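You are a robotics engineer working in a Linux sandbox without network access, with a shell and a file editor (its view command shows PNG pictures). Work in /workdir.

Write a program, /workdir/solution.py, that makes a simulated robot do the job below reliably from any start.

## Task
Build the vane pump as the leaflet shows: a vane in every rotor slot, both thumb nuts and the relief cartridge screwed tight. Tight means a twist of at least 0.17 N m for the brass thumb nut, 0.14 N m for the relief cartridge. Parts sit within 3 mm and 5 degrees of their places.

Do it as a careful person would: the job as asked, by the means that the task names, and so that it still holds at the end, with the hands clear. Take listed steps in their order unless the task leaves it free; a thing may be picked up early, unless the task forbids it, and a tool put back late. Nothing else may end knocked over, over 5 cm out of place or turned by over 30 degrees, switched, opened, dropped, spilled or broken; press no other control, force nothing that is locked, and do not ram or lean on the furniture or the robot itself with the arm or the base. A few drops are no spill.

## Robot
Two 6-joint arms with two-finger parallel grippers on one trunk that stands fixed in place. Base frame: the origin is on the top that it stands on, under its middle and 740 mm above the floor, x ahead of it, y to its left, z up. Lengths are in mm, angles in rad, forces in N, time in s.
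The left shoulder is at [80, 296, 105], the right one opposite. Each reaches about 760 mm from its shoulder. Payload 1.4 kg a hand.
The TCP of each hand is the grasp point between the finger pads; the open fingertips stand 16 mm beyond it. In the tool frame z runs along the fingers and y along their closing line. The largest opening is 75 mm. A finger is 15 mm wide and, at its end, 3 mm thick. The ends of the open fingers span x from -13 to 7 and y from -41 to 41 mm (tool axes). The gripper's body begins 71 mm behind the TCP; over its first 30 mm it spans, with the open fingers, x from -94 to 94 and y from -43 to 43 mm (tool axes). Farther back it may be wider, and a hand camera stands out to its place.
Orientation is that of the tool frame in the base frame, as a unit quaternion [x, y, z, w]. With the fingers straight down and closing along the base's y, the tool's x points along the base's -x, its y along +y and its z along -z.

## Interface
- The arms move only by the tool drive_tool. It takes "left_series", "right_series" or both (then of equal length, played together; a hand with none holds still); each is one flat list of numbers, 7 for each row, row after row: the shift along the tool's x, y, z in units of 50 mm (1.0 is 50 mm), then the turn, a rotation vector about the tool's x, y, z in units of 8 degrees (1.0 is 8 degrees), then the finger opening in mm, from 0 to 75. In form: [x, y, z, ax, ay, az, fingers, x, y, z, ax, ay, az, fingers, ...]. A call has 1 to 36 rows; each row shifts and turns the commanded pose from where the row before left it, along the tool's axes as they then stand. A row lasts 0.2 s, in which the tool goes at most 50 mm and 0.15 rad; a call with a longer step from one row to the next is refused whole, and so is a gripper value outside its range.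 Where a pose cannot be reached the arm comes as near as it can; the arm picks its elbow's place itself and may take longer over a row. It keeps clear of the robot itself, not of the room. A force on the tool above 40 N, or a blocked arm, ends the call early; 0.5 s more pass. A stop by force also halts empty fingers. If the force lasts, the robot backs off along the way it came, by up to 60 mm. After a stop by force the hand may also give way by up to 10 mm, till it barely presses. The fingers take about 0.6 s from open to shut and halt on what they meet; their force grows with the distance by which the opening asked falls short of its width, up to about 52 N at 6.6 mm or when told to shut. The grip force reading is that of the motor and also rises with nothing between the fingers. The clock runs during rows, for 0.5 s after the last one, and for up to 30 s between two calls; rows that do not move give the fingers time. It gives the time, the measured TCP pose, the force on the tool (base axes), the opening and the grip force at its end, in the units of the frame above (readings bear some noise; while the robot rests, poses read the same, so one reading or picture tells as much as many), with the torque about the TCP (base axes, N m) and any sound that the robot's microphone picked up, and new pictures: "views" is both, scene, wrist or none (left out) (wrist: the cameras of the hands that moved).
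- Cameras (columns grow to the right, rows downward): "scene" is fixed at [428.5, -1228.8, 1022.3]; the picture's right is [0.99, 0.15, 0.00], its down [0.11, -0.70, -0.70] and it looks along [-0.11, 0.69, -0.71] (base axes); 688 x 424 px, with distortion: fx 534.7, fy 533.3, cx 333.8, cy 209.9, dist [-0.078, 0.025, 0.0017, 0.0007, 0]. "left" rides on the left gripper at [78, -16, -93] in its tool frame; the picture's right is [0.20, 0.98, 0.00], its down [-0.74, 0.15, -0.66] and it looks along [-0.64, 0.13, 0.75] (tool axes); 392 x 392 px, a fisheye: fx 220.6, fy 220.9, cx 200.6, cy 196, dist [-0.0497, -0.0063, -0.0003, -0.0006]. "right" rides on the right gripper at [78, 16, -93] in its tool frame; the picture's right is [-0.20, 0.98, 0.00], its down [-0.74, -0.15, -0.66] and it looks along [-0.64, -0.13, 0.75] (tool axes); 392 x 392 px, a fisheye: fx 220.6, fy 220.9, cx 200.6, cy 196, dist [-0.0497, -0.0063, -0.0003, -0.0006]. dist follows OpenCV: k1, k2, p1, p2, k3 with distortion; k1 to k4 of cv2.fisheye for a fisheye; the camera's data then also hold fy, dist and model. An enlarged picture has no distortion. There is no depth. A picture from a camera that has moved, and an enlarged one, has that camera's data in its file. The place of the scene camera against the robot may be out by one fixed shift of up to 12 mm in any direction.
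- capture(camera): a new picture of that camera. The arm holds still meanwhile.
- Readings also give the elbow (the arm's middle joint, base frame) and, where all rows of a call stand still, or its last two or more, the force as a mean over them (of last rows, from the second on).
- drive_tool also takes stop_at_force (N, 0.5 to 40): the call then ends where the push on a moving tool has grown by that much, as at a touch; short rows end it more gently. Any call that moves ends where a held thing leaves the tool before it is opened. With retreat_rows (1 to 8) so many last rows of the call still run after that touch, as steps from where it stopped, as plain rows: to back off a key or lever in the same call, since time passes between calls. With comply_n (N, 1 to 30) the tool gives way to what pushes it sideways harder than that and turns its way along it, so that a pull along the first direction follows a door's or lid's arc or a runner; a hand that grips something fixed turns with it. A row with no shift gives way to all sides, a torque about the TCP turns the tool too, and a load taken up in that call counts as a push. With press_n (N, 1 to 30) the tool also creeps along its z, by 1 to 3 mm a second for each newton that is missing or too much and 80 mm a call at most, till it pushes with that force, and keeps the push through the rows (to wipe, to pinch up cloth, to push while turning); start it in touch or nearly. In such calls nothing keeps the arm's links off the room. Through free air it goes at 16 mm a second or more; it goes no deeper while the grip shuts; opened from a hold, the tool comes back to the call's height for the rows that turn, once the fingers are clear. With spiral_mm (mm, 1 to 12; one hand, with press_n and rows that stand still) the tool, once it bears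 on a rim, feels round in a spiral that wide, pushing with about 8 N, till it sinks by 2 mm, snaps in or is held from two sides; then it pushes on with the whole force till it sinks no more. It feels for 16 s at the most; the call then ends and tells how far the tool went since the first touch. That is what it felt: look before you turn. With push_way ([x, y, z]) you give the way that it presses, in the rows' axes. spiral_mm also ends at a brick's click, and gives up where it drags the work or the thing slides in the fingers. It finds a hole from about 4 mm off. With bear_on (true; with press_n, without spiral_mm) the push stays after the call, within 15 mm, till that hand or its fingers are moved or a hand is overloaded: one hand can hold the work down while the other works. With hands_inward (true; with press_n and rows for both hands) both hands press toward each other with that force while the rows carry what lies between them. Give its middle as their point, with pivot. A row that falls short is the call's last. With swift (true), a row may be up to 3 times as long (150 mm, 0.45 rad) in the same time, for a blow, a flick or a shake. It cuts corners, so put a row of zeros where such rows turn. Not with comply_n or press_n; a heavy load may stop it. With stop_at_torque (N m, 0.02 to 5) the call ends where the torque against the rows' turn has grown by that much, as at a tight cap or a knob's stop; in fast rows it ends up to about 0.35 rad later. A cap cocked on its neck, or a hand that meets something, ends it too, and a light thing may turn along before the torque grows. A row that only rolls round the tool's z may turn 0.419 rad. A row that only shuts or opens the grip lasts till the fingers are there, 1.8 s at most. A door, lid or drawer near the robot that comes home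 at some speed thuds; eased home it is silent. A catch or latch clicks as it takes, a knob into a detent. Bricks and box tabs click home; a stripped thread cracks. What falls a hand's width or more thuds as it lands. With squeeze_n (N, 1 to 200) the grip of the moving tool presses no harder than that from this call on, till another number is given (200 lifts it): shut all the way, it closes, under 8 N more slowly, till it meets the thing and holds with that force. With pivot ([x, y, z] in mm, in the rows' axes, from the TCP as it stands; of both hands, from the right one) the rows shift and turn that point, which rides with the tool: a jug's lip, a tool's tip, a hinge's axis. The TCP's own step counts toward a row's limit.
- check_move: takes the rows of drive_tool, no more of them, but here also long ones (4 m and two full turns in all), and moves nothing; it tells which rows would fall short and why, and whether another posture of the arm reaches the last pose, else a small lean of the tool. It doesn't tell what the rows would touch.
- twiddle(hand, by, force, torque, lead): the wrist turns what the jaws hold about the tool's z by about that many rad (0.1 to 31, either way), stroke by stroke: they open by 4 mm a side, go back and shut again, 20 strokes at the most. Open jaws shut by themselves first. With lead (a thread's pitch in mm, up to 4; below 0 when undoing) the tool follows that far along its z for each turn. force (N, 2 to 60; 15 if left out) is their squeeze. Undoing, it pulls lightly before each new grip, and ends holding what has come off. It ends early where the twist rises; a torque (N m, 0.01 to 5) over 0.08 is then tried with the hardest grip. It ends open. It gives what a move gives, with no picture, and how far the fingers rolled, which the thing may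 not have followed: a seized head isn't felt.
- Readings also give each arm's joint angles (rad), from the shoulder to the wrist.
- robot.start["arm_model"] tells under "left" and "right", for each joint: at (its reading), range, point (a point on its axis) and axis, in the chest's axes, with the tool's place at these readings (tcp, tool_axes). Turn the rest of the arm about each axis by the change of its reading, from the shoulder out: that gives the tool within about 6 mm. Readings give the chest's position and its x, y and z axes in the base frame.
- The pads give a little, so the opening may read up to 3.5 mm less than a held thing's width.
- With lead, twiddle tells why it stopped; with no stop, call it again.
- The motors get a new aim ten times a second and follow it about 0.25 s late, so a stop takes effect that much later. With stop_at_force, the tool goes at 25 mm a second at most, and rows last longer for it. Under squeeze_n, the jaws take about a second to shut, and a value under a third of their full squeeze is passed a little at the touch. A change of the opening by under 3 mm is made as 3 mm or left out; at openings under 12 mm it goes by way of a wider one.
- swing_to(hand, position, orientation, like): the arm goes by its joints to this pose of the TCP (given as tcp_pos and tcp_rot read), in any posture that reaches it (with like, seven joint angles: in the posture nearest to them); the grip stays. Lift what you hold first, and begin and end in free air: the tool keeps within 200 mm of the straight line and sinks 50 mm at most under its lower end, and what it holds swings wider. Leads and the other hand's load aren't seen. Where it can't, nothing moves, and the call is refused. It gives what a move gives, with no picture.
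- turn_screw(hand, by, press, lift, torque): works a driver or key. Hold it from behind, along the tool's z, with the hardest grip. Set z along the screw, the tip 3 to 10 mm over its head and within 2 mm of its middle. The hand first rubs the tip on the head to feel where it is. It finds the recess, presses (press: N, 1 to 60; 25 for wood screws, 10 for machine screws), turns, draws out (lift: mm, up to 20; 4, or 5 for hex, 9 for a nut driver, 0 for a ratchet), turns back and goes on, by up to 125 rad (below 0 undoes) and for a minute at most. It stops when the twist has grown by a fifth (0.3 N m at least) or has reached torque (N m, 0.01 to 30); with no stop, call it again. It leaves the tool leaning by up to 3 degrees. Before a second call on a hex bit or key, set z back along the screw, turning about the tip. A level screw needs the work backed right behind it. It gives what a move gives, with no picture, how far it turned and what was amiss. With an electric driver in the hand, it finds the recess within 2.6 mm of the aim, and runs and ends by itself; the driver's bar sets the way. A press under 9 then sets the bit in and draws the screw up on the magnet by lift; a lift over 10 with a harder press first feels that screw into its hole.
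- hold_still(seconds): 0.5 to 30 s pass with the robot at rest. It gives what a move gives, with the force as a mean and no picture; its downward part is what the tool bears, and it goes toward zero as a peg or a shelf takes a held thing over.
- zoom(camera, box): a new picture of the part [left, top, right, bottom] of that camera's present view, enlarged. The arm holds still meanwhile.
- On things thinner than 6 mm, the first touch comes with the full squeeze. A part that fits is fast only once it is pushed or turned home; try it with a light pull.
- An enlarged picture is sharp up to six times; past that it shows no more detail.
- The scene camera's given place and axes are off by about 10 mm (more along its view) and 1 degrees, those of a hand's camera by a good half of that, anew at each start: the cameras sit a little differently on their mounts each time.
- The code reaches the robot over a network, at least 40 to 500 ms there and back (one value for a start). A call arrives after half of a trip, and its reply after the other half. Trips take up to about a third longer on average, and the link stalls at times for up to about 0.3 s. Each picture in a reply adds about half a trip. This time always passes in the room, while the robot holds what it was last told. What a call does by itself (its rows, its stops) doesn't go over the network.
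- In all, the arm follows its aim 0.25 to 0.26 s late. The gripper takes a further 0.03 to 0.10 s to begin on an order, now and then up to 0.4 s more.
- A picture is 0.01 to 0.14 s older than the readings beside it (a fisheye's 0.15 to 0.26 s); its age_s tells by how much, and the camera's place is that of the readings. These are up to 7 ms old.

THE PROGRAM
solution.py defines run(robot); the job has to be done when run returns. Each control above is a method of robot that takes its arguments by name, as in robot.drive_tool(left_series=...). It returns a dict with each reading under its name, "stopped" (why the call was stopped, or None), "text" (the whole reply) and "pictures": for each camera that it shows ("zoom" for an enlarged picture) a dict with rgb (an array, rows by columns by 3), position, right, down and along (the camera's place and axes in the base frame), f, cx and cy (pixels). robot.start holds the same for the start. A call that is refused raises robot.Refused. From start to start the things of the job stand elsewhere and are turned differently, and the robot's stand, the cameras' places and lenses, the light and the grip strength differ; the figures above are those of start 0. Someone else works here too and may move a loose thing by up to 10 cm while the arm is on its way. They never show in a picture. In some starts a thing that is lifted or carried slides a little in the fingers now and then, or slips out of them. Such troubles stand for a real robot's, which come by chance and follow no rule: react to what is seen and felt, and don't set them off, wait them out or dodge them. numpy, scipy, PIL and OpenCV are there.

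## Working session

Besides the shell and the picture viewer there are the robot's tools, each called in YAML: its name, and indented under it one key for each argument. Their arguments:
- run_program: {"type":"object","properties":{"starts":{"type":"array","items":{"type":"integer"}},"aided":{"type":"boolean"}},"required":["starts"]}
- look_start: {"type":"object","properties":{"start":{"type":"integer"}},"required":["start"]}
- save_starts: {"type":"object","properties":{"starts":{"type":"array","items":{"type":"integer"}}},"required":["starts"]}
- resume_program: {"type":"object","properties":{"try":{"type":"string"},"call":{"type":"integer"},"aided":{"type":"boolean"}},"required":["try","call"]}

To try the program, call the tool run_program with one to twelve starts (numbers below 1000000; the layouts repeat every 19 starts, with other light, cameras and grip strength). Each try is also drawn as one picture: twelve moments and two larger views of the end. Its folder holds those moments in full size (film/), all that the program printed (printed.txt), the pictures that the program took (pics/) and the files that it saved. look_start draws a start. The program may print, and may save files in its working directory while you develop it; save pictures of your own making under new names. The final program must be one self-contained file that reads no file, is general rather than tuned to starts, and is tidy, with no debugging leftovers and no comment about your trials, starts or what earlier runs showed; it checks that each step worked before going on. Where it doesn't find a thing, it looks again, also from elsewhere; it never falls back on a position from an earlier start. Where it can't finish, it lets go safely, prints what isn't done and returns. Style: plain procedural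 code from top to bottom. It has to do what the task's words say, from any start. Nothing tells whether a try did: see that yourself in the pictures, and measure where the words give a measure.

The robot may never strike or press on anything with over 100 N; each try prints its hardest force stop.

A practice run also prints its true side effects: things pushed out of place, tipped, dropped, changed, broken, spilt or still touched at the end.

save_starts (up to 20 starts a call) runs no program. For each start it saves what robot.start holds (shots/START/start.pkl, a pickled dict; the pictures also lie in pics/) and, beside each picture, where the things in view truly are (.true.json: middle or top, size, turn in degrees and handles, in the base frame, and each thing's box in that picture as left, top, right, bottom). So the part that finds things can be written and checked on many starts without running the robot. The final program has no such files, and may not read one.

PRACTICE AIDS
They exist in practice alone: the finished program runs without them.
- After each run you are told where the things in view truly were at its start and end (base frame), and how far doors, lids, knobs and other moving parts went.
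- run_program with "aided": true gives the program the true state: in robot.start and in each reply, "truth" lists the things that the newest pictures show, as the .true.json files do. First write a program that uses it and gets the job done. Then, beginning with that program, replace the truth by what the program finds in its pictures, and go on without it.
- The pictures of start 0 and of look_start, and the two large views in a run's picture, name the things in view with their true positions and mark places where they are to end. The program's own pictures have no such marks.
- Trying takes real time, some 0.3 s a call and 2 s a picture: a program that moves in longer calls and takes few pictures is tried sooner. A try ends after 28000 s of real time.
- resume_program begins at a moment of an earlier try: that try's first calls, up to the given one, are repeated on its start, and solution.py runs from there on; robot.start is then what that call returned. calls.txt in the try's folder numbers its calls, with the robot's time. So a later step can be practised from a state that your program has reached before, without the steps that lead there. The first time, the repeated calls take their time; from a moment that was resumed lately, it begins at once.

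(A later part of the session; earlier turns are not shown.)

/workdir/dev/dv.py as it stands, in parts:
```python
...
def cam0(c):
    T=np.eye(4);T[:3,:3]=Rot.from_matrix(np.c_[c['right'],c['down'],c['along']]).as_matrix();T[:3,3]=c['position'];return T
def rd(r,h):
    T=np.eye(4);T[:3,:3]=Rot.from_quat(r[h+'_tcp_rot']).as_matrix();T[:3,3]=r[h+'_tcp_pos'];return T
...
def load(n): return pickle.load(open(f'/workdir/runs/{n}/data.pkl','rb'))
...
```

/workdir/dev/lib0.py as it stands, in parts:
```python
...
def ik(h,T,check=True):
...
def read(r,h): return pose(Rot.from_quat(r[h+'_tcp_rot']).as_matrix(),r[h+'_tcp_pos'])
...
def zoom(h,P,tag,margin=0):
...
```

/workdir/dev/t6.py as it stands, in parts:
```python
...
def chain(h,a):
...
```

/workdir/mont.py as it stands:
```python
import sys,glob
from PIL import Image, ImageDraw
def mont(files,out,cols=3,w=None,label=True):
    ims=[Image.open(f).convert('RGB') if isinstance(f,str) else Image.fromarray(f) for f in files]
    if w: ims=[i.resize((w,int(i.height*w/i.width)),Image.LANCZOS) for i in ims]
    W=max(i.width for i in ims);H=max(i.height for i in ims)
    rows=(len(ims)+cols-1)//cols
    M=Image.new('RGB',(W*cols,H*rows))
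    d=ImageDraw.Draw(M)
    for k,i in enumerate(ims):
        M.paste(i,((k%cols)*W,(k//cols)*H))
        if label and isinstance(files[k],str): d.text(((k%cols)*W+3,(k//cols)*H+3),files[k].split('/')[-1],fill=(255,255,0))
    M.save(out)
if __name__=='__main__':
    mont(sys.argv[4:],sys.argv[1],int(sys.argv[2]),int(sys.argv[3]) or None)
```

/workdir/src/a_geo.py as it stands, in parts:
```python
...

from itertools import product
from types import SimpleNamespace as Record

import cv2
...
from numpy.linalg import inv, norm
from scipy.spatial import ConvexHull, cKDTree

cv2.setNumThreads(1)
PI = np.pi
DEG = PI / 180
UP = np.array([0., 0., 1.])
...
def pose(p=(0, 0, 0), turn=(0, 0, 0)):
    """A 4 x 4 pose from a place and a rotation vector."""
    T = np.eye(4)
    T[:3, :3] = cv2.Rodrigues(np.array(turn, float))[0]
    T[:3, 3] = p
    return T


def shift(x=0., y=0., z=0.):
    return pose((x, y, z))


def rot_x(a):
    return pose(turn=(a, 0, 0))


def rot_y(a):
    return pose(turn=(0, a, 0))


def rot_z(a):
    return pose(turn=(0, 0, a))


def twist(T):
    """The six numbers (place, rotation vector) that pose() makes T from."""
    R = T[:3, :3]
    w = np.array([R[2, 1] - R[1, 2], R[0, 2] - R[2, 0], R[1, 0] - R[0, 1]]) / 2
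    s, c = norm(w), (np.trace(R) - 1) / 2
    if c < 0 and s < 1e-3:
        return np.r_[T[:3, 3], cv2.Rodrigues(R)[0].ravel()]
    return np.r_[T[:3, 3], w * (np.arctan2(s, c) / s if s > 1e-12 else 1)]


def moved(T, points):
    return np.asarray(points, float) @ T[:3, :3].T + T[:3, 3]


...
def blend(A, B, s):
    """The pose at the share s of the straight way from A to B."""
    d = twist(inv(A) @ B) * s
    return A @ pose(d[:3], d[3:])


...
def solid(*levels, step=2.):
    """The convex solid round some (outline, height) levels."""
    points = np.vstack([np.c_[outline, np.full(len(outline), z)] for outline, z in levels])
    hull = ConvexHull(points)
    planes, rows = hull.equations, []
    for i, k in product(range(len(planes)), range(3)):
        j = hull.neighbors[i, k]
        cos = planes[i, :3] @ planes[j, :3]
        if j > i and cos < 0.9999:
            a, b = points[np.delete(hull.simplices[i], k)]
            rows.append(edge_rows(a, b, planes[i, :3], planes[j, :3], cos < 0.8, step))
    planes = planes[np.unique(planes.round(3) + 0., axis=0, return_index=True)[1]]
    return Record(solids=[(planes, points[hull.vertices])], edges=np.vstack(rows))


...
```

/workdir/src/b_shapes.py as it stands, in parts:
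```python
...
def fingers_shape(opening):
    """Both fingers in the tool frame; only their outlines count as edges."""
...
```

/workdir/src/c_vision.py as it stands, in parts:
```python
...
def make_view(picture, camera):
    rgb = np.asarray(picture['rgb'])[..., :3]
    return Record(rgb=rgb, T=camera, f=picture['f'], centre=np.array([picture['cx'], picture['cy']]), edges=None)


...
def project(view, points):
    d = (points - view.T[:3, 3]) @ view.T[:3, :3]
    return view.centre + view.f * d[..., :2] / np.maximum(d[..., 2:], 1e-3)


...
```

```bash
cd /workdir; cat > dev/t9.py <<'E'
import sys;sys.path.insert(0,'dev')
exec(open('/workdir/dev/t6.py').read().split('for run in')[0])
for run in ['006_start1','006_start10','006_start4','006_start2','007_start4']:
    d=load(run);h=d['log'][-1]['h'];lg=[l for l in d['log'] if l['h']==h]
    A=np.array([L.ik(h,rd(l['r'],h),False) for l in lg]);C=np.array([L.ik(h,l['cmd'],False) for l in lg])
    tau=[]
    for a,l in zip(A,lg):
        F,T=chain(h,a);f=np.array(l['r'].get(h+'_mean force',l['r'][h+'_contact_force']));m=np.array(l['r'][h+'_ft_torque'])
        tau.append([(np.cross(T[:3,3]-X[:3,3],f)/1000+m)@X[:3,k] for X,k in F])
    tau=np.array(tau);lag=C-A;o=[]
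    for j in range(6):
        X=np.c_[np.ones(len(A)),lag[:,j]];c=np.linalg.lstsq(X,tau[:,j],rcond=None)[0]
        o.append('%5.2f %6.1f (%.2f/%.2f)'%(*c,(tau[:,j]-X@c).std(),tau[:,j].std()))
    print(run,*o,sep=' | ')
print(lg[5]['r']['text'])
E
python3 dev/t9.py
```

```text
006_start1 | -0.02  -35.2 (0.19/0.27) |  0.06   26.5 (0.43/0.55) | -0.19 -101.6 (0.68/1.44) |  0.01   28.4 (0.98/1.01) | -0.00   -7.1 (0.13/0.15) |  0.00    2.9 (0.14/0.15)
006_start10 |  0.01  -28.3 (0.16/0.21) |  0.07   20.5 (0.38/0.49) | -0.38  -99.2 (0.52/1.41) |  0.08   53.3 (0.85/0.97) |  0.01   -1.1 (0.12/0.12) | -0.00    1.3 (0.12/0.12)
006_start4 |  0.03  -18.4 (0.15/0.17) |  0.11   24.8 (0.26/0.46) | -0.44  -92.4 (0.71/1.48) | -0.20   75.5 (0.86/1.03) |  0.02   -0.9 (0.11/0.11) | -0.01    0.3 (0.12/0.12)
006_start2 | -0.08  -10.1 (0.23/0.23) |  0.23   25.9 (0.44/0.65) |  0.58  -97.4 (0.92/1.62) |  0.14    2.5 (1.33/1.33) | -0.01   -5.7 (0.09/0.11) | -0.03    7.1 (0.20/0.21)
007_start4 | -0.06  -22.8 (0.20/0.23) |  0.24   13.8 (0.46/0.52) | -0.19  -76.0 (0.88/1.41) | -0.16   34.2 (0.93/1.01) |  0.00   17.1 (0.10/0.11) |  0.02    0.8 (0.11/0.11)
clock: 30.8
left_tcp_pos: [339.1, 300.5, 132.2]
left_tcp_rot: [-0.004, 1.0, 0.001, -0.007]
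left_contact_force: [1.2, -0.6, -1.7]
left_mean force: [1.41, 0.03, -1.58]
left_ft_torque: [0.0, -0.03, 0.03]
left_width: 74.9
left_gripper_force: 0.0
left_joint angles: [-0.002, 0.208, 0.0, 1.569, 1.379, 1.573, 0.005]
left_elbow: [135.1, 299.9, 363.0]
right_tcp_pos: [398.1, -414.6, 64.9]
right_tcp_rot: [-0.45, 0.893, 0.008, -0.009]
right_contact_force: [5.0, -1.3, 0.8]
right_mean force: [5.4, -1.54, 0.96]
right_ft_torque: [0.04, 0.07, -0.1]
right_width: 74.9
right_gripper_force: 0.1
right_joint angles: [-0.215, 0.428, 0.0, 1.543, 1.194, 1.569, -1.148]
right_elbow: [187.1, -328.0, 344.9]
right joints allow a turn about the tool's z of: [3.316, -0.873]
chest position: [0.1, 0.0, 105.0]
chest axes: [[1.0, 0.0, 0.0], [0.0, 1.0, 0.0], [0.0, 0.0, 1.0]]
```

```bash
cd /workdir; python3 - <<'E'
s=open('src/a_geo.py').read()
a=s.index('def shift(');b=s.index('def twist(')
s=s[:a]+'''def shift(x=0., y=0., z=0.):
    return np.array([[1, 0, 0, x], [0, 1, 0, y], [0, 0, 1, z], [0, 0, 0, 1.]])


def rot_x(a):
    return np.array([[1, 0, 0, 0], [0, cos(a), -sin(a), 0], [0, sin(a), cos(a), 0], [0, 0, 0, 1.]])


def rot_y(a):
    return np.array([[cos(a), 0, sin(a), 0], [0, 1, 0, 0], [-sin(a), 0, cos(a), 0], [0, 0, 0, 1.]])


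def rot_z(a):
    return np.array([[cos(a), -sin(a), 0, 0], [sin(a), cos(a), 0, 0], [0, 0, 1, 0], [0, 0, 0, 1.]])


'''+s[b:]
s=s.replace("from itertools import product\n","from itertools import product\nfrom math import cos, sin\n")
s=s.replace("from scipy.spatial import ConvexHull, cKDTree\n","from scipy.spatial import ConvexHull, cKDTree\nfrom scipy.spatial.transform import Rotation\n")
s=s.replace("cos = planes[i, :3] @ planes[j, :3]","flat = planes[i, :3] @ planes[j, :3]").replace("cos < 0.9999","flat < 0.9999").replace("cos < 0.8, step","flat < 0.8, step")
open('src/a_geo.py','w').write(s)
E
cat > src/d_arm.py <<'E'


# ---------------------------------------------------------------- the arms
# Joints, from the shoulder out: swing, shoulder, elbow, wrist pitch, wrist yaw, roll.

LOWEST = np.array([-2.55, -1.5, 0.3, -1.5, -1.5, -2.02])
HIGHEST = np.array([2.55, 2.0, 3.0, 1.5, 1.5, 2.02])
AXES = (2, 1, 1, 1, 0, 2)
UPPER_ARM, FOREARM, WRIST, HAND = 264., (245., 60.), 74., np.array([44., 0., 166.3])
FRICTION = np.array([4.5, 16.5, 13.5, 9., 10., 12.]) / 1000  # how far a joint trails its command
BACKLASH = np.array([2.7, 1., 0.1, 1.1, 2., 2.2]) / 1000
STIFFNESS = np.array([80., 80., 80., 10., 10., 10.]) * 1000  # N mm / rad
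DOWN = rot_y(PI)

world = Record()


def link_poses(arm, q):
    """The frames of the six joints, and last that of the tool."""
    frames = [shift(*arm.base) @ rot_z(q[0])]
    frames.append(frames[-1] @ shift(20) @ rot_y(q[1]))
    frames.append(frames[-1] @ shift(0, 0, UPPER_ARM) @ rot_y(q[2] - PI / 2))
    frames.append(frames[-1] @ shift(FOREARM[0], 0, FOREARM[1]) @ rot_y(q[3] - PI / 2))
    frames.append(frames[-1] @ shift(0, 0, -WRIST) @ rot_x(q[4]))
    frames.append(frames[-1] @ rot_z(q[5]))
    return frames + [frames[-1] @ DOWN @ shift(*HAND)]


def tool_pose(arm, q):
    return link_poses(arm, q)[-1]


def joints_for(arm, T):
    """The joint angles that put the tool at T; not numbers where the arm is too short."""
    w = T[:3, 3] - T[:3, :3] @ HAND - arm.base
    swing = np.arctan2(w[1], w[0])
    M = rot_z(-swing) @ T @ DOWN
    pitch = np.arctan2(M[0, 2], M[2, 2])
    out, up = np.hypot(w[0], w[1]) - 20 + WRIST * sin(pitch), w[2] + WRIST * cos(pitch)
    fore = np.hypot(*FOREARM)
    bend = (out ** 2 + up ** 2 - UPPER_ARM ** 2 - fore ** 2) / (2 * UPPER_ARM * fore)
    if abs(bend) > 1:
        return np.full(6, np.nan)
    bend = np.arccos(bend)
    shoulder = np.arctan2(out, up) - np.arctan2(fore * sin(bend), UPPER_ARM + fore * cos(bend))
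    elbow = bend + np.arctan2(FOREARM[1], FOREARM[0])
    return np.array([swing, shoulder, elbow, pitch + PI - shoulder - elbow,
                     -np.arcsin(np.clip(M[1, 2], -1, 1)), np.arctan2(M[1, 0], M[1, 1])])


def joint_torques(frames, point, force, first=0):
    """What a force at a point of the arm, beyond joint number first, does to the joints up to it."""
    levers = np.array([point - F[:3, 3] for F in frames[:6]])
    axes = np.array([F[:3, k] for F, k in zip(frames, AXES)])
    return (np.cross(levers, force) * axes).sum(1) * (np.arange(6) <= first)


def joint_errors(arm, q, errors):
    """How far the true joint angles lie from those read: six offsets, and sag under the arm's weight."""
    frames = link_poses(arm, q)
    weights = [(1, (frames[1] + frames[2])[:3, 3] / 2, 12), (2, (frames[2] + frames[3])[:3, 3] / 2, 10),
               (4, frames[4][:3, 3], 9), (5, moved(frames[6], (-30, 0, -100)), 9)]
    load = sum(joint_torques(frames, point, -weight * UP, joint) for joint, point, weight in weights) / 1000
    return errors[:6] + load * [0, errors[6], errors[7], errors[8], errors[8], 0]


def true_joints(arm, errors=None):
    return arm.read - arm.play + joint_errors(arm, arm.read, arm.errors if errors is None else errors)


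def hand_pose(arm, errors=None):
    return tool_pose(arm, true_joints(arm, errors))


def read_pose(reply, name):
    return pose(reply[name + '_tcp_pos'], Rotation.from_quat(reply[name + '_tcp_rot']).as_rotvec())


def camera_pose(picture):
    axes = np.c_[picture['right'], picture['down'], picture['along']]
    return pose(picture['position'], Rotation.from_matrix(axes).as_rotvec())


def take_reading(reply):
    world.reply = reply
    for arm in world.arms:
        q = joints_for(arm, read_pose(reply, arm.name))
        arm.play = np.clip(arm.play + q - arm.read, -BACKLASH, BACKLASH)
        arm.read, arm.width = q, reply[arm.name + '_width']
    return reply


def new_arm(name, side, start):
    arm = Record(name=name, base=np.array(start['chest position']) + [60, 300 * side, 0], grip=75., held=None,
                 play=np.zeros(6), bias=np.zeros(6), friction=FRICTION.copy(), heading=np.zeros(6),
                 errors=np.r_[np.zeros(8), 0.01], lens=start['pictures'][name])
    T = read_pose(start, name)
    arm.mount = inv(T) @ camera_pose(arm.lens)
    arm.read = arm.aim = joints_for(arm, T)
    return arm


def send(arm, aims, grip=None, **options):
    """Commands these joint angles one after another, in as many rows as it takes."""
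    arm.grip = arm.grip if grip is None else float(np.clip(grip, 0, 75))
    rows, T = [], tool_pose(arm, arm.aim)
    for aim in aims:
        aim = np.clip(aim, LOWEST - 0.03, HIGHEST + 0.03)
        d = twist(inv(T) @ tool_pose(arm, aim))
        n = int(max(norm(d[:3]) / 42, norm(d[3:]) / 0.13)) + 1
        for k in range(1, n + 1):
            U = tool_pose(arm, arm.aim + (aim - arm.aim) * k / n)
            d = twist(inv(T) @ U)
            rows.append([*d[:3] / 50, *d[3:] / (8 * DEG), arm.grip])
            T = U
        arm.aim = aim
    for k in range(0, len(rows), 36):
        series = {arm.name + '_series': [float(x) for row in rows[k:k + 36] for x in row]}
        reply = take_reading(world.robot.drive_tool(**series, **options))
        if reply['stopped']:
            break
    return reply
E
cat > src/e_look.py <<'E'


# ---------------------------------------------------------------- taking pictures

def lens_pixels(lens, rays):
    """Where rays (x / z, y / z) fall in a camera's own, distorted picture."""
    K = np.array([[lens['f'], 0, lens['cx']], [0, lens['fy'], lens['cy']], [0, 0, 1]])
    rays = np.array(rays, float).reshape(1, -1, 2)
    if lens['model'] == 'fisheye':
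        return cv2.fisheye.distortPoints(rays, K, np.array(lens['dist'], float))[0]
    points = np.c_[rays[0], np.ones(rays.shape[1])]
    return cv2.projectPoints(points, np.zeros(3), np.zeros(3), K, np.array(lens['dist'], float))[0][:, 0]


def lens_rays(lens, pixels):
    K = np.array([[lens['f'], 0, lens['cx']], [0, lens['fy'], lens['cy']], [0, 0, 1]])
    undistort = cv2.fisheye.undistortPoints if lens['model'] == 'fisheye' else cv2.undistortPoints
    return undistort(np.array(pixels, float).reshape(1, -1, 2), K, np.array(lens['dist'], float)).reshape(-1, 2)


def enlarge(name, lens, camera, points):
    """An enlarged picture of just that part of a camera's view in which the points lie."""
    d = moved(inv(camera), points)
    rays = (d[:, :2] / np.maximum(d[:, 2:], 1)).clip(-1.9, 1.9)
    middle, half = (rays.min(0) + rays.max(0)) / 2, np.maximum(np.ptp(rays, axis=0) / 2, 0.05)
    if lens['model'] == 'fisheye':
        half = half.max()
    wanted = np.r_[middle - half, middle + half]
    last = np.array(lens['rgb'].shape[1::-1]) - 1.
    box = lens_pixels(lens, wanted).ravel()
    for _ in range(40):
        box = np.r_[box[:2].clip(0, last - 20), box[2:].clip(20, last)]
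        got = lens_rays(lens, box[[[0, 1], [2, 1], [2, 3], [0, 3]]])
        box = box + 0.6 * lens['f'] * (np.arctan(wanted) - np.arctan(np.r_[got.min(0), got.max(0)]))
    low = box[:2].clip(0, last - 20)
    box = np.r_[low, box[2:].clip(low + 20, last)]
    reply = world.robot.zoom(camera=name, box=[float(x) for x in box])
    return make_view(reply['pictures']['zoom'], camera)


def look(arm, points, hand=None):
    """A picture of the points by the hand's camera; hand is the tool's pose in the points' frame."""
    return enlarge(arm.name, arm.lens, (hand_pose(arm) if hand is None else hand) @ arm.mount, points)


def box_points(T, size):
    return moved(T, np.array(list(product((-0.5, 0.5), repeat=3))) * size)


def calibrate_mount(arm):
    """Finds where the hand's camera truly sits from the outlines of the fingers at two openings."""
    sights = []
    for opening in (25, 75):
        send(arm, [arm.aim] * 3, grip=opening)
        fingers = fingers_shape(arm.width)
        for y in (0,) if opening < 50 else (-42, 42):
            view = look(arm, box_points(shift(0, y, -5), (10, 55, 60)), np.eye(4))
            sights.append((view, fingers, ()))
    spread = (8, 5, 8, 0.006, 0.006, 0.006)
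    along = arm.mount[:3, 2]
    fits = [fit(sights, shift(*(depth * along)), spread, (30, 20, 14, 10, 7, 5, 3, 2, 1.3, 0.9), np.eye(4))
            for depth in (0, 10, -10)]
    best = max(fits, key=lambda f: f.score)
    if best.score > 0.4:
        arm.mount = inv(best.T) @ arm.mount
    return best
E
cat > dev/run.py <<'E'
# shared by development programs
import sys,os,glob,pickle,time
for _f in sorted(glob.glob('/workdir/src/*.py')): exec(compile(open(_f).read(),_f,'exec'),globals())
np.set_printoptions(precision=2,suppress=True,linewidth=200)
START=int(os.getcwd().split('start')[-1].split('_')[0]) if 'start' in os.getcwd() else -1
_log=open('log.txt','w') if START>=0 else sys.stdout
def log(*a): print(*a,file=_log,flush=True)
KEEP=[]
def keep(tag,view,arm,**kw):
    KEEP.append(dict(tag=tag,rgb=view.rgb,T=view.T,f=view.f,centre=view.centre,h=arm.name,hand=hand_pose(arm),read=arm.read,play=arm.play,mount=arm.mount,width=arm.width,**kw))
def dump(**kw): pickle.dump(dict(keep=KEEP,**kw),open('data.pkl','wb'))
def truthT(t): return pose([t['centre'][0],t['centre'][1],t['foot_top_z'][0]],(0,0,t['yaw']*DEG))
E
cat > solution.py <<'E'
exec(open('/workdir/dev/run.py').read())
def cmd_for(arm,q): return q-joint_errors(arm,q,arm.errors)
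def step(arm,q,f=0.9,tol=0.0004,**kw):
    e=q-true_joints(arm);s=np.sign(e)*(abs(e)>tol)
    aim=np.where(s!=0,cmd_for(arm,q)+arm.bias+s*(f*arm.friction+BACKLASH),arm.aim)
    r0=arm.read
    send(arm,[aim,aim],**kw)
    REC.append(dict(q=q,r0=r0,r1=arm.read,aim=aim,s=s,true=true_joints(arm),clock=world.reply['clock']))
REC=[]
def line(arm,T,n):
    A=hand_pose(arm);qs=[joints_for(arm,blend(A,T,k/n)) for k in range(n+1)]
    aims=[cmd_for(arm,b)+arm.bias+np.sign(b-a)*(abs(b-a)>1e-4)*(arm.friction+BACKLASH) for a,b in zip(qs,qs[1:])]
    r0=arm.read
    send(arm,aims+aims[-1:])
    REC.append(dict(q=qs[-1],r0=r0,r1=arm.read,aim=aims[-1],s=np.sign(qs[-1]-qs[-2]),true=true_joints(arm),line=n,clock=world.reply['clock']))
def run(robot):
    world.robot=robot
    world.arms=[new_arm('left',1,robot.start),new_arm('right',-1,robot.start)]
    take_reading(robot.start)
    arm=world.arms[1]
    for a in world.arms:
        t=time.process_time();b=calibrate_mount(a);log(a.name,twist(b.T)*[1,1,1,57,57,57],b.score,time.process_time()-t)
    rng=np.random.default_rng(START)
    T0=hand_pose(arm);T0=pose([*T0[:2,3],80],(0,0,0))@rot_z(-0.8)@DOWN
    T0[:2,3]=arm.base[:2]+(T0[:2,3]-arm.base[:2])*0.95
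    line(arm,T0,10)
    for i in range(16):
        T=shift(*rng.normal(0,[.7,2,.7,4][i%4],3))@T0
        if i%4==3: line(arm,shift(0,0,40)@T,3);line(arm,T,4+i//2);log('line',hand_pose(arm)[:3,3]-T[:3,3])
        es=[]
        for k in range(3):
            step(arm,joints_for(arm,T),f=0.8+0.1*k);es.append(hand_pose(arm)[:3,3]-T[:3,3])
        log(i,*es)
    # creep at rest
    for k in range(3):
        take_reading(robot.hold_still(seconds=2));log('rest',hand_pose(arm)[:3,3]-T[:3,3])
    # press on the table
    send(arm,[arm.aim]*3,grip=0)
    PR=[]
    for z in (45,35,25,20,16,12,8,4,0,-4,-8,-12,-8,-4,0,8,16,40):
        T=T0.copy();T[2,3]=z;q=cmd_for(arm,joints_for(arm,T))
        r=send(arm,[q]*3)
        log(z,hand_pose(arm)[:3,3]-T[:3,3],(arm.aim-arm.read)*1000,r.get('right_mean force'),r['right_ft_torque'],r['stopped'])
        PR.append((z,arm.aim,arm.read,r.get('right_mean force'),r['right_ft_torque']))
    T=T0.copy();T[2,3]=80;q=joints_for(arm,T);send(arm,[q]*2)
    log('lag',(arm.aim-arm.read)*1000)
    r=take_reading(robot.twiddle(hand='right',by=2.0,force=10,lead=1.0));log(r['text'])
    log('after twiddle',(q-arm.read)*1000)
    r=send(arm,[q]*3);log('zero rows',(q-arm.read)*1000)
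    T=tool_pose(arm,q)
    r=take_reading(robot.swing_to(hand='right',position=list(T[:3,3]),orientation=list(Rotation.from_matrix(T[:3,:3]).as_quat())));log('swing',r['clock'],(q-arm.read)*1000)
    for s in (1,-1,1,-1):
        send(arm,[q+s*0.04]*2);log('probe',(arm.aim-arm.read)*1000)
    dump(rec=REC,press=PR)
E
```

```text
(no output)
```

run_program:
  starts: [1,10]

```text
start 1: the program ran to its end; ended at 115 s after 97 calls; force stops 0; side effects: none; picture: runs/009_start1/film.png
truly, at the start (base frame, mm): bronze port plate middle [317.0, 173.0, 4.0], turned -5.0 degrees; cam ring middle [424.0, 68.0, 12.0], turned -161.0 degrees; slotted rotor middle [189.0, -61.0, 12.0], turned 152.0 degrees; pump vane middle [211.0, -313.0, 16.0], turned -1.0 degrees; pump vane middle [211.0, -353.0, 16.0], turned -1.0 degrees; pump vane middle [210.0, -393.0, 16.0], turned -1.0 degrees; pump vane middle [210.0, -433.0, 16.0], turned -1.0 degrees; pump vane middle [251.0, -313.0, 16.0], turned -1.0 degrees; pump vane middle [251.0, -353.0, 16.0], turned -1.0 degrees; pump vane middle [250.0, -393.0, 16.0], turned -1.0 degrees; pump vane middle [250.0, -433.0, 16.0], turned -1.0 degrees; clear pump cover middle [345.0, 316.0, 6.0], turned -149.0 degrees; brass thumb nut middle [219.0, -157.0, 7.0], turned 33.0 degrees; brass thumb nut middle [380.0, -145.0, 7.0], turned 39.0 degrees; relief cartridge middle [397.0, -297.0, 13.0], turned 148.0 degrees; vane holder middle [230.0, -373.0, 6.0], turned -91.0 degrees
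truly, at the end (base frame, mm): bronze port plate middle [317.0, 173.0, 4.0], turned -5.0 degrees; cam ring middle [424.0, 68.0, 12.0], turned -161.0 degrees; slotted rotor middle [189.0, -61.0, 12.0], turned 152.0 degrees; pump vane middle [211.0, -313.0, 16.0], turned -1.0 degrees; pump vane middle [211.0, -353.0, 16.0], turned -1.0 degrees; pump vane middle [210.0, -393.0, 16.0], turned -1.0 degrees; pump vane middle [210.0, -433.0, 16.0], turned -1.0 degrees; pump vane middle [251.0, -313.0, 16.0], turned -1.0 degrees; pump vane middle [251.0, -353.0, 16.0], turned -1.0 degrees; pump vane middle [250.0, -393.0, 16.0], turned -1.0 degrees; pump vane middle [250.0, -433.0, 16.0], turned -1.0 degrees; clear pump cover middle [345.0, 316.0, 6.0], turned -149.0 degrees; brass thumb nut middle [219.0, -157.0, 7.0], turned 33.0 degrees; brass thumb nut middle [380.0, -145.0, 7.0], turned 39.0 degrees; relief cartridge middle [397.0, -297.0, 13.0], turned 148.0 degrees; vane holder middle [230.0, -373.0, 6.0], turned -91.0 degrees

start 10: the program ran to its end; ended at 117 s after 97 calls; force stops 0; side effects: none; picture: runs/009_start10/film.png
truly, at the start (base frame, mm): bronze port plate middle [75.0, -147.0, 4.0], turned -45.0 degrees; cam ring middle [391.0, 36.0, 12.0], turned 84.0 degrees; slotted rotor middle [215.0, -37.0, 12.0], turned -40.0 degrees; pump vane middle [171.0, -388.0, 16.0], turned 1.0 degrees; pump vane middle [172.0, -428.0, 16.0], turned 1.0 degrees; pump vane middle [173.0, -468.0, 16.0], turned 1.0 degrees; pump vane middle [174.0, -508.0, 16.0], turned 1.0 degrees; pump vane middle [211.0, -387.0, 16.0], turned 1.0 degrees; pump vane middle [212.0, -427.0, 16.0], turned 1.0 degrees; pump vane middle [213.0,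 -467.0, 16.0], turned 1.0 degrees; pump vane middle [214.0, -507.0, 16.0], turned 1.0 degrees; clear pump cover middle [464.0, 144.0, 6.0], turned -6.0 degrees; brass thumb nut middle [400.0, -154.0, 7.0], turned -50.0 degrees; brass thumb nut middle [400.0, -308.0, 7.0], turned 10.0 degrees; relief cartridge middle [468.0, -449.0, 13.0], turned 56.0 degrees; vane holder middle [193.0, -447.0, 6.0], turned -89.0 degrees
truly, at the end (base frame, mm): bronze port plate middle [75.0, -147.0, 4.0], turned -45.0 degrees; cam ring middle [391.0, 36.0, 12.0], turned 84.0 degrees; slotted rotor middle [215.0, -37.0, 12.0], turned -40.0 degrees; pump vane middle [171.0, -388.0, 16.0], turned 1.0 degrees; pump vane middle [172.0, -428.0, 16.0], turned 1.0 degrees; pump vane middle [173.0, -468.0, 16.0], turned 1.0 degrees; pump vane middle [174.0, -508.0, 16.0], turned 1.0 degrees; pump vane middle [211.0, -387.0, 16.0], turned 1.0 degrees; pump vane middle [212.0, -427.0, 16.0], turned 1.0 degrees; pump vane middle [213.0, -467.0, 16.0], turned 1.0 degrees; pump vane middle [214.0, -507.0, 16.0], turned 1.0 degrees; clear pump cover middle [464.0, 144.0, 6.0], turned -6.0 degrees; brass thumb nut middle [400.0, -154.0, 7.0], turned -50.0 degrees; brass thumb nut middle [400.0, -308.0, 7.0], turned 10.0 degrees; relief cartridge middle [468.0, -449.0, 13.0], turned 56.0 degrees; vane holder middle [193.0, -447.0, 6.0], turned -89.0 degrees
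```

```bash
cd /workdir; cat runs/009_start10/log.txt | cut -c1-220; head -24 runs/009_start1/log.txt | cut -c1-200
```

```text
left [10.24  0.17 -7.32 -0.16  0.11  0.18] 0.8295830314028341 0.996093459
right [-8.02 -5.46  9.17  0.18  0.08  0.07] 0.8519794353635757 0.9485800580000001
0 [ 0.93  0.7  -0.83] [ 0.71  1.21 -1.32] [ 0.    0.51 -0.34]
1 [-0.79  0.54 -0.93] [-0.5   0.47 -0.76] [-0.12 -0.   -0.2 ]
2 [-0.07 -0.7  -0.45] [-0.33 -0.8  -0.65] [-0.58  0.52 -1.14]
line [-0.18  0.2  -0.55]
3 [-0.49  0.1   0.03] [-0.76  1.12 -2.08] [-0.96  1.21 -1.97]
4 [-0.72 -0.22 -3.15] [-0.85 -0.22 -3.01] [-0.51  0.18 -1.75]
5 [ 0.19  0.27 -1.77] [ 0.03  0.88 -2.88] [ 0.89 -0.48 -1.64]
6 [-1.02  0.2  -1.57] [-1.04  0.25 -1.45] [-0.06  0.65 -0.69]
line [ 0.43  1.2  -0.64]
7 [ 0.74  0.96 -0.43] [ 0.59  0.52 -0.31] [0.72 0.27 0.5 ]
8 [0.09 1.41 0.  ] [0.32 0.43 0.22] [0.27 0.2  0.3 ]
9 [-0.65  0.6  -2.75] [-0.55  0.59 -2.13] [ 0.34 -0.94 -1.58]
10 [ 1.45  1.58 -0.15] [ 1.39  1.68 -0.15] [0.75 1.14 0.46]
line [-0.55  1.31 -4.28]
11 [-0.22  0.56 -1.53] [-0.11 -0.08 -1.78] [-0.22 -0.08 -1.78]
12 [-1.08  0.44 -0.64] [-0.38 -0.99  0.63] [-0.21 -0.36  0.16]
13 [0.36 0.08 1.77] [-0.18  0.57  0.11] [-0.31  1.28 -0.08]
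14 [-0.9   0.52  0.31] [-0.35  0.57 -0.35] [-0.08 -0.17  0.22]
line [-0.83  0.29  1.37]
15 [0.04 0.08 1.27] [-0.12  0.83  1.34] [-0.13  0.35  0.72]
rest [-0.24  0.42  0.61]
rest [-0.29  0.74  0.37]
rest [-0.09  0.48  0.24]
45 [4.03 0.27 8.14] [ -7.79  12.43  15.58 -15.52  -0.06   7.06] [0.71, 0.34, 1.48] [0.03, 0.04, -0.03] None
35 [3.94 0.47 8.52] [ -7.82  15.87  12.48 -14.5    1.4    7.08] [0.58, 0.14, 2.29] [0.07, 0.05, -0.02] None
25 [ 4.13 -0.28  8.61] [ -8.12  15.54  13.62 -13.94   2.85   4.75] [0.33, 0.5, 2.01] [0.03, 0.05, -0.02] None
20 [ 4.03 -0.73  9.83] [ -7.    17.41  16.24 -16.96   1.47   4.42] [0.58, 0.13, 2.37] [0.03, 0.02, -0.02] None
16 [ 4.03 -1.23  9.63] [ -6.46  15.99  17.57 -16.87   1.46   3.88] [0.28, 0.32, 2.53] [0.03, 0.02, -0.05] None
12 [ 3.92 -0.99  9.03] [ -6.78  16.73  14.06 -14.09   1.47   4.2 ] [0.48, 0.51, 2.09] [0.04, 0.02, 0.0] None
8 [ 4.12 -1.44 11.83] [ -6.48  18.87  22.68 -24.86   1.46   3.9 ] [0.57, -0.24, 4.46] [0.05, 0.06, 0.01] None
4 [ 3.78 -1.54 15.42] [ -5.53  25.55  29.54 -36.94   0.08   2.95] [1.78, -1.34, 7.13] [0.01, 0.02, 0.02] None
0 [ 3.79 -1.57 19.23] [ -5.53  30.99  37.12 -49.96   0.08   2.95] [1.75, -2.67, 9.84] [0.05, -0.02, 0.02] None
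-4 [ 3.7  -1.59 23.01] [ -5.28  36.76  44.24 -62.86   0.07   2.71] [2.06, -3.13, 12.82] [0.1, -0.03, 0.02] None
-8 [ 3.56 -1.45 26.32] [ -5.08  45.44  47.94 -72.4    0.16   2.5 ] [2.45, -3.1, 14.32] [0.06, -0.07, 0.06] None
-12 [ 3.54 -1.41 30.1 ] [ -5.48  52.95  53.1  -83.7    1.62   2.89] [2.26, -3.15, 16.12] [0.08, -0.07, -0.02] None
-8 [ 3.58 -1.51 26.23] [ -5.48  46.81  46.02 -70.48   1.62   2.89] [2.13, -2.42, 14.33] [0.09, -0.01, 0.06] None
-4 [ 3.68 -1.72 22.4 ] [ -5.72  40.72  38.91 -57.28   1.63   3.14] [0.87, 0.29, 12.33] [-0.03, -0.06, -0.02] None
0 [ 3.69 -1.74 18.5 ] [ -6.08  35.03  30.83 -43.51   1.63   3.49] [0.21, 0.88, 10.25] [-0.06, -0.06, -0.01] None
8 [ 3.69 -1.74 10.98] [ -6.18  24.55  14.7  -16.89   1.64   3.6 ] [0.59, 0.94, 6.51] [-0.07, -0.02, 0.02] None
16 [ 3.29 -0.85  3.6 ] [-6.09 14.43 -1.93  5.65  0.09  3.52] [-0.84, 3.44, 1.13] [-0.05, -0.03, 0.02] None
40 [ 1.53  3.09 -6.37] [ -7.01 -12.9   -9.09   4.75   0.36   6.3 ] [0.32, 1.5, -1.76] [-0.06, -0.02, -0.03] None
lag [ -9.69 -13.73 -10.06  12.38   2.43   7.13]
clock: 109.3
left_tcp_pos: [396.6, 295.0, 119.8]
left_tcp_rot: [-0.002, 1.0, -0.005, -0.007]
left_contact_force: [0.5, 0.2, 0.1]
left_mean force: [0.1, 0.06, -0.02]
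left_ft_torque: [0.03, 0.02, 0.03]
left_width: 74.4
left_gripper_force: 0.1
left_joint angles: [0.009, 0.44, 0.0, 1.311, 1.407, 1.56, 0.012]
left_elbow: [192.0, 299.0, 344.1]
right_tcp_pos: [181.6, -610.5, 73.5]
right_tcp_rot: [0.389, 0.921, 0.005, -0.007]
right_contact_force: [0.8, -1.2, -1.0]
right_mean force: [1.13, -0.31, -1.84]
right_ft_torque: [-0.05, -0.02, -0.04]
right_width: 0.0
right_gripper_force: 34.1
right_joint angles: [-1.152, 0.422, 0.0, 1.52, 1.216, 1.573, -0.351]
right_elbow: [112.0, -416.9, 345.9]
chest position: [0.2, -0.0, 104.9]
chest axes: [[1.0, 0.0, 0.0], [0.0, 1.0, 0.0], [0.0, 0.0, 1.0]]
fingers rolled: 0.0
strokes: 0
stopped: the jaws are shut, and hold nothing
after twiddle [ -7.57 -13.58  -9.68   6.2    2.26   6.87]
zero rows [ -7.46 -13.88  -8.84   5.67   2.26   6.76]
swing 111.3 [ -7.33 -13.37  -9.59   5.89   2.26   6.63]
probe [ 4.33 18.01  8.65 12.15 12.   13.62]
probe [ -2.51 -18.16  -9.7  -10.7  -12.61  -8.61]
probe [ 5.65 17.16  4.11 13.19 10.71  8.45]
probe [ -2.33 -18.43 -12.73  -8.84 -11.25  -8.83]
left [ 2.24 -0.61  6.81  0.1   1.06 -0.53] 0.8128577105622004 1.012903626
right [ 1.68  2.79  4.07 -0.07 -0.17 -0.09] 0.8178233999954674 1.089308993
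0 [ 0.97 -0.39 -1.02] [-0.14  0.68 -1.04] [ 0.32  1.24 -0.06]
1 [ 1.59 -0.05 -1.63] [-0.12  0.46 -2.77] [-0.67 -0.18 -1.47]
2 [-1.88  0.26  0.3 ] [-1.68  0.25  0.4 ] [-0.96  0.8   0.56]
line [-1.18  0.36  0.83]
3 [-1.05  0.35 -0.94] [-0.72  0.57 -0.23] [-0.34 -0.62  0.16]
4 [ 0.49  0.66 -0.16] [ 0.44  0.77 -2.17] [ 0.24  0.73 -0.31]
5 [-0.75 -0.28  0.26] [-0.65  0.62  0.15] [-0.62 -0.01  0.18]
6 [ 0.2   0.93 -0.63] [ 0.06  1.25 -1.74] [ 0.15  1.56 -1.18]
line [-1.55  1.35 -1.35]
7 [-1.55  1.89 -1.54] [-0.94  1.51 -1.02] [-1.19  1.76 -1.41]
8 [-0.85  1.78 -0.51] [-0.53  1.03 -0.37] [-0.53  1.03 -0.37]
9 [-0.84 -0.2  -0.77] [-0.72  0.17 -0.74] [-0.53 -0.01 -0.37]
10 [-1.55  0.17  0.65] [-1.26  0.05 -0.02] [-1.31  0.01  0.25]
line [ 0.28 -0.02 -0.09]
11 [ 0.25  0.04 -0.37] [ 0.18  0.13 -0.15] [0.22 0.04 0.06]
12 [ 1.53  1.11 -0.46] [ 1.1   1.13 -0.12] [ 1.63 -0.37 -0.51]
13 [0.56 0.59 1.2 ] [0.45 0.68 1.1 ] [ 0.03  0.33 -0.11]
14 [ 0.31 -0.82 -0.82] [ 0.27 -0.64 -1.36] [ 0.19 -0.58 -1.48]
line [-0.07  0.82 -0.14]
15 [-0.63  1.18  0.19] [-0.54  0.97  0.44] [-0.46  0.94  0.48]
rest [-0.17  0.71  0.62]
rest [0.02 0.6  0.62]
```

```bash
cd /workdir; cat >> dev/dv.py <<'E'
import json
def startview(n,cam='scene',scale=1.0):
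    st=pickle.load(open(f'/workdir/shots/{n}/start.pkl','rb'));c=st['pictures'][cam]
    K=np.array([[c['f'],0,c['cx']],[0,c['fy'],c['cy']],[0,0,1]]);H,W=c['rgb'].shape[:2]
    f=c['f']*scale*(1 if cam=='scene' else .7);N=np.array([[f,0,W*scale/2],[0,f,H*scale/2],[0,0,1]]);sz=(int(W*scale),int(H*scale))
    m=(cv2.initUndistortRectifyMap if cam=='scene' else cv2.fisheye.initUndistortRectifyMap)(K,np.array(c['dist'],float),np.eye(3),N,sz,cv2.CV_32FC1)
    return make_view(dict(rgb=cv2.remap(c['rgb'],*m,cv2.INTER_CUBIC),f=f,cx=N[0,2],cy=N[1,2]),cam0(c))
def things(n):
    out={}
    for f in glob.glob(f'/workdir/shots/{n}/pics/*.true.json'):
        for t in json.load(open(f))['things']: out[(t['name'],tuple(t.get('centre',t.get('top',[]))))]=t
    return list(out.values())
E
python3 - <<'E'
exec(open('/workdir/dev/dv.py').read())
ims=[]
for n in range(19):
    if n==14: continue
    L=[t for t in things(n) if 'leaflet' in t['name']]
    if n<4: print(n,L)
    if not L: print(n,'none');continue
    v=startview(n,scale=2);u=project(v,np.array(L[0]['centre'])).astype(int)
    s=int(v.f*300/norm(v.T[:3,3]-L[0]['centre']))
    im=np.pad(v.rgb,((s,s),(s,s),(0,0)))[max(u[1],0):u[1]+2*s,max(u[0],0):u[0]+2*s]
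    ims.append(cv2.resize(im,(300,300),interpolation=cv2.INTER_AREA))
mont(ims,'v/a.png',6)
E
```

```text
0 [{'name': 'leaflet', 'centre': [694.0, 227.0, 133.0], 'size': [420.0, 193.0, 265.0], 'yaw': 135.0, 'tilt': 0, 'foot_top_z': [0.0, 265.0], 'box': [38, 194, 348, 399]}]
1 []
1 none
2 []
2 none
3 [{'name': 'leaflet', 'centre': [504.0, 4.0, 133.0], 'size': [420.0, 193.0, 265.0], 'yaw': -48.0, 'tilt': 0, 'foot_top_z': [0.0, 265.0], 'box': [-22, 67, 161, 422]}]
4 none
5 none
7 none
8 none
9 none
10 none
11 none
12 none
13 none
15 none
16 none
17 none
```

View /workdir/v/a.png

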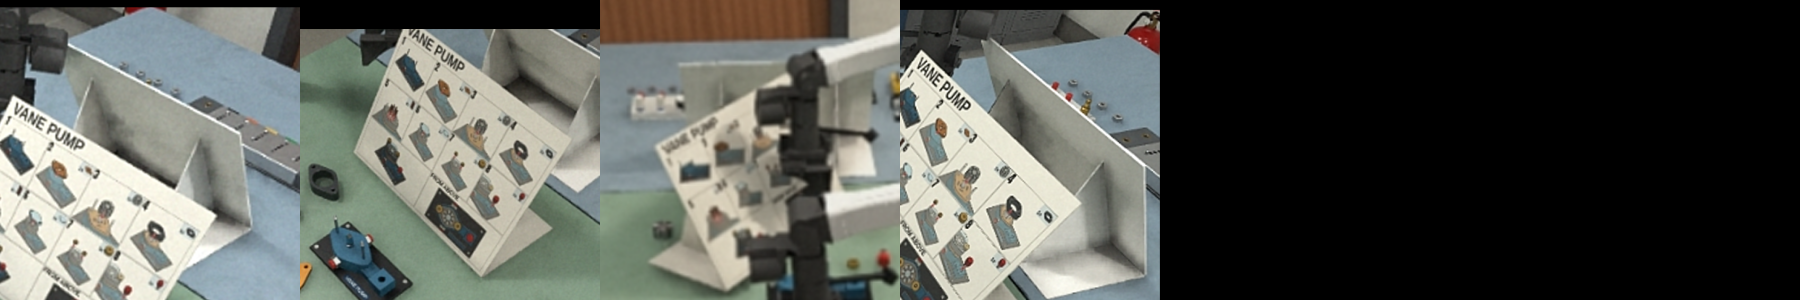

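```bash
cd /workdir; python3 - <<'E'
exec(open('/workdir/dev/dv.py').read())
ims=[]
for n in range(19):
    if n==14: continue
    im=cv2.resize(startview(n).rgb,(482,297),interpolation=cv2.INTER_AREA);cv2.putText(im,str(n),(4,24),0,.8,(255,255,0),2);ims.append(im)
mont(ims,'v/a.png',4)
E
```

```text
(no output)
```

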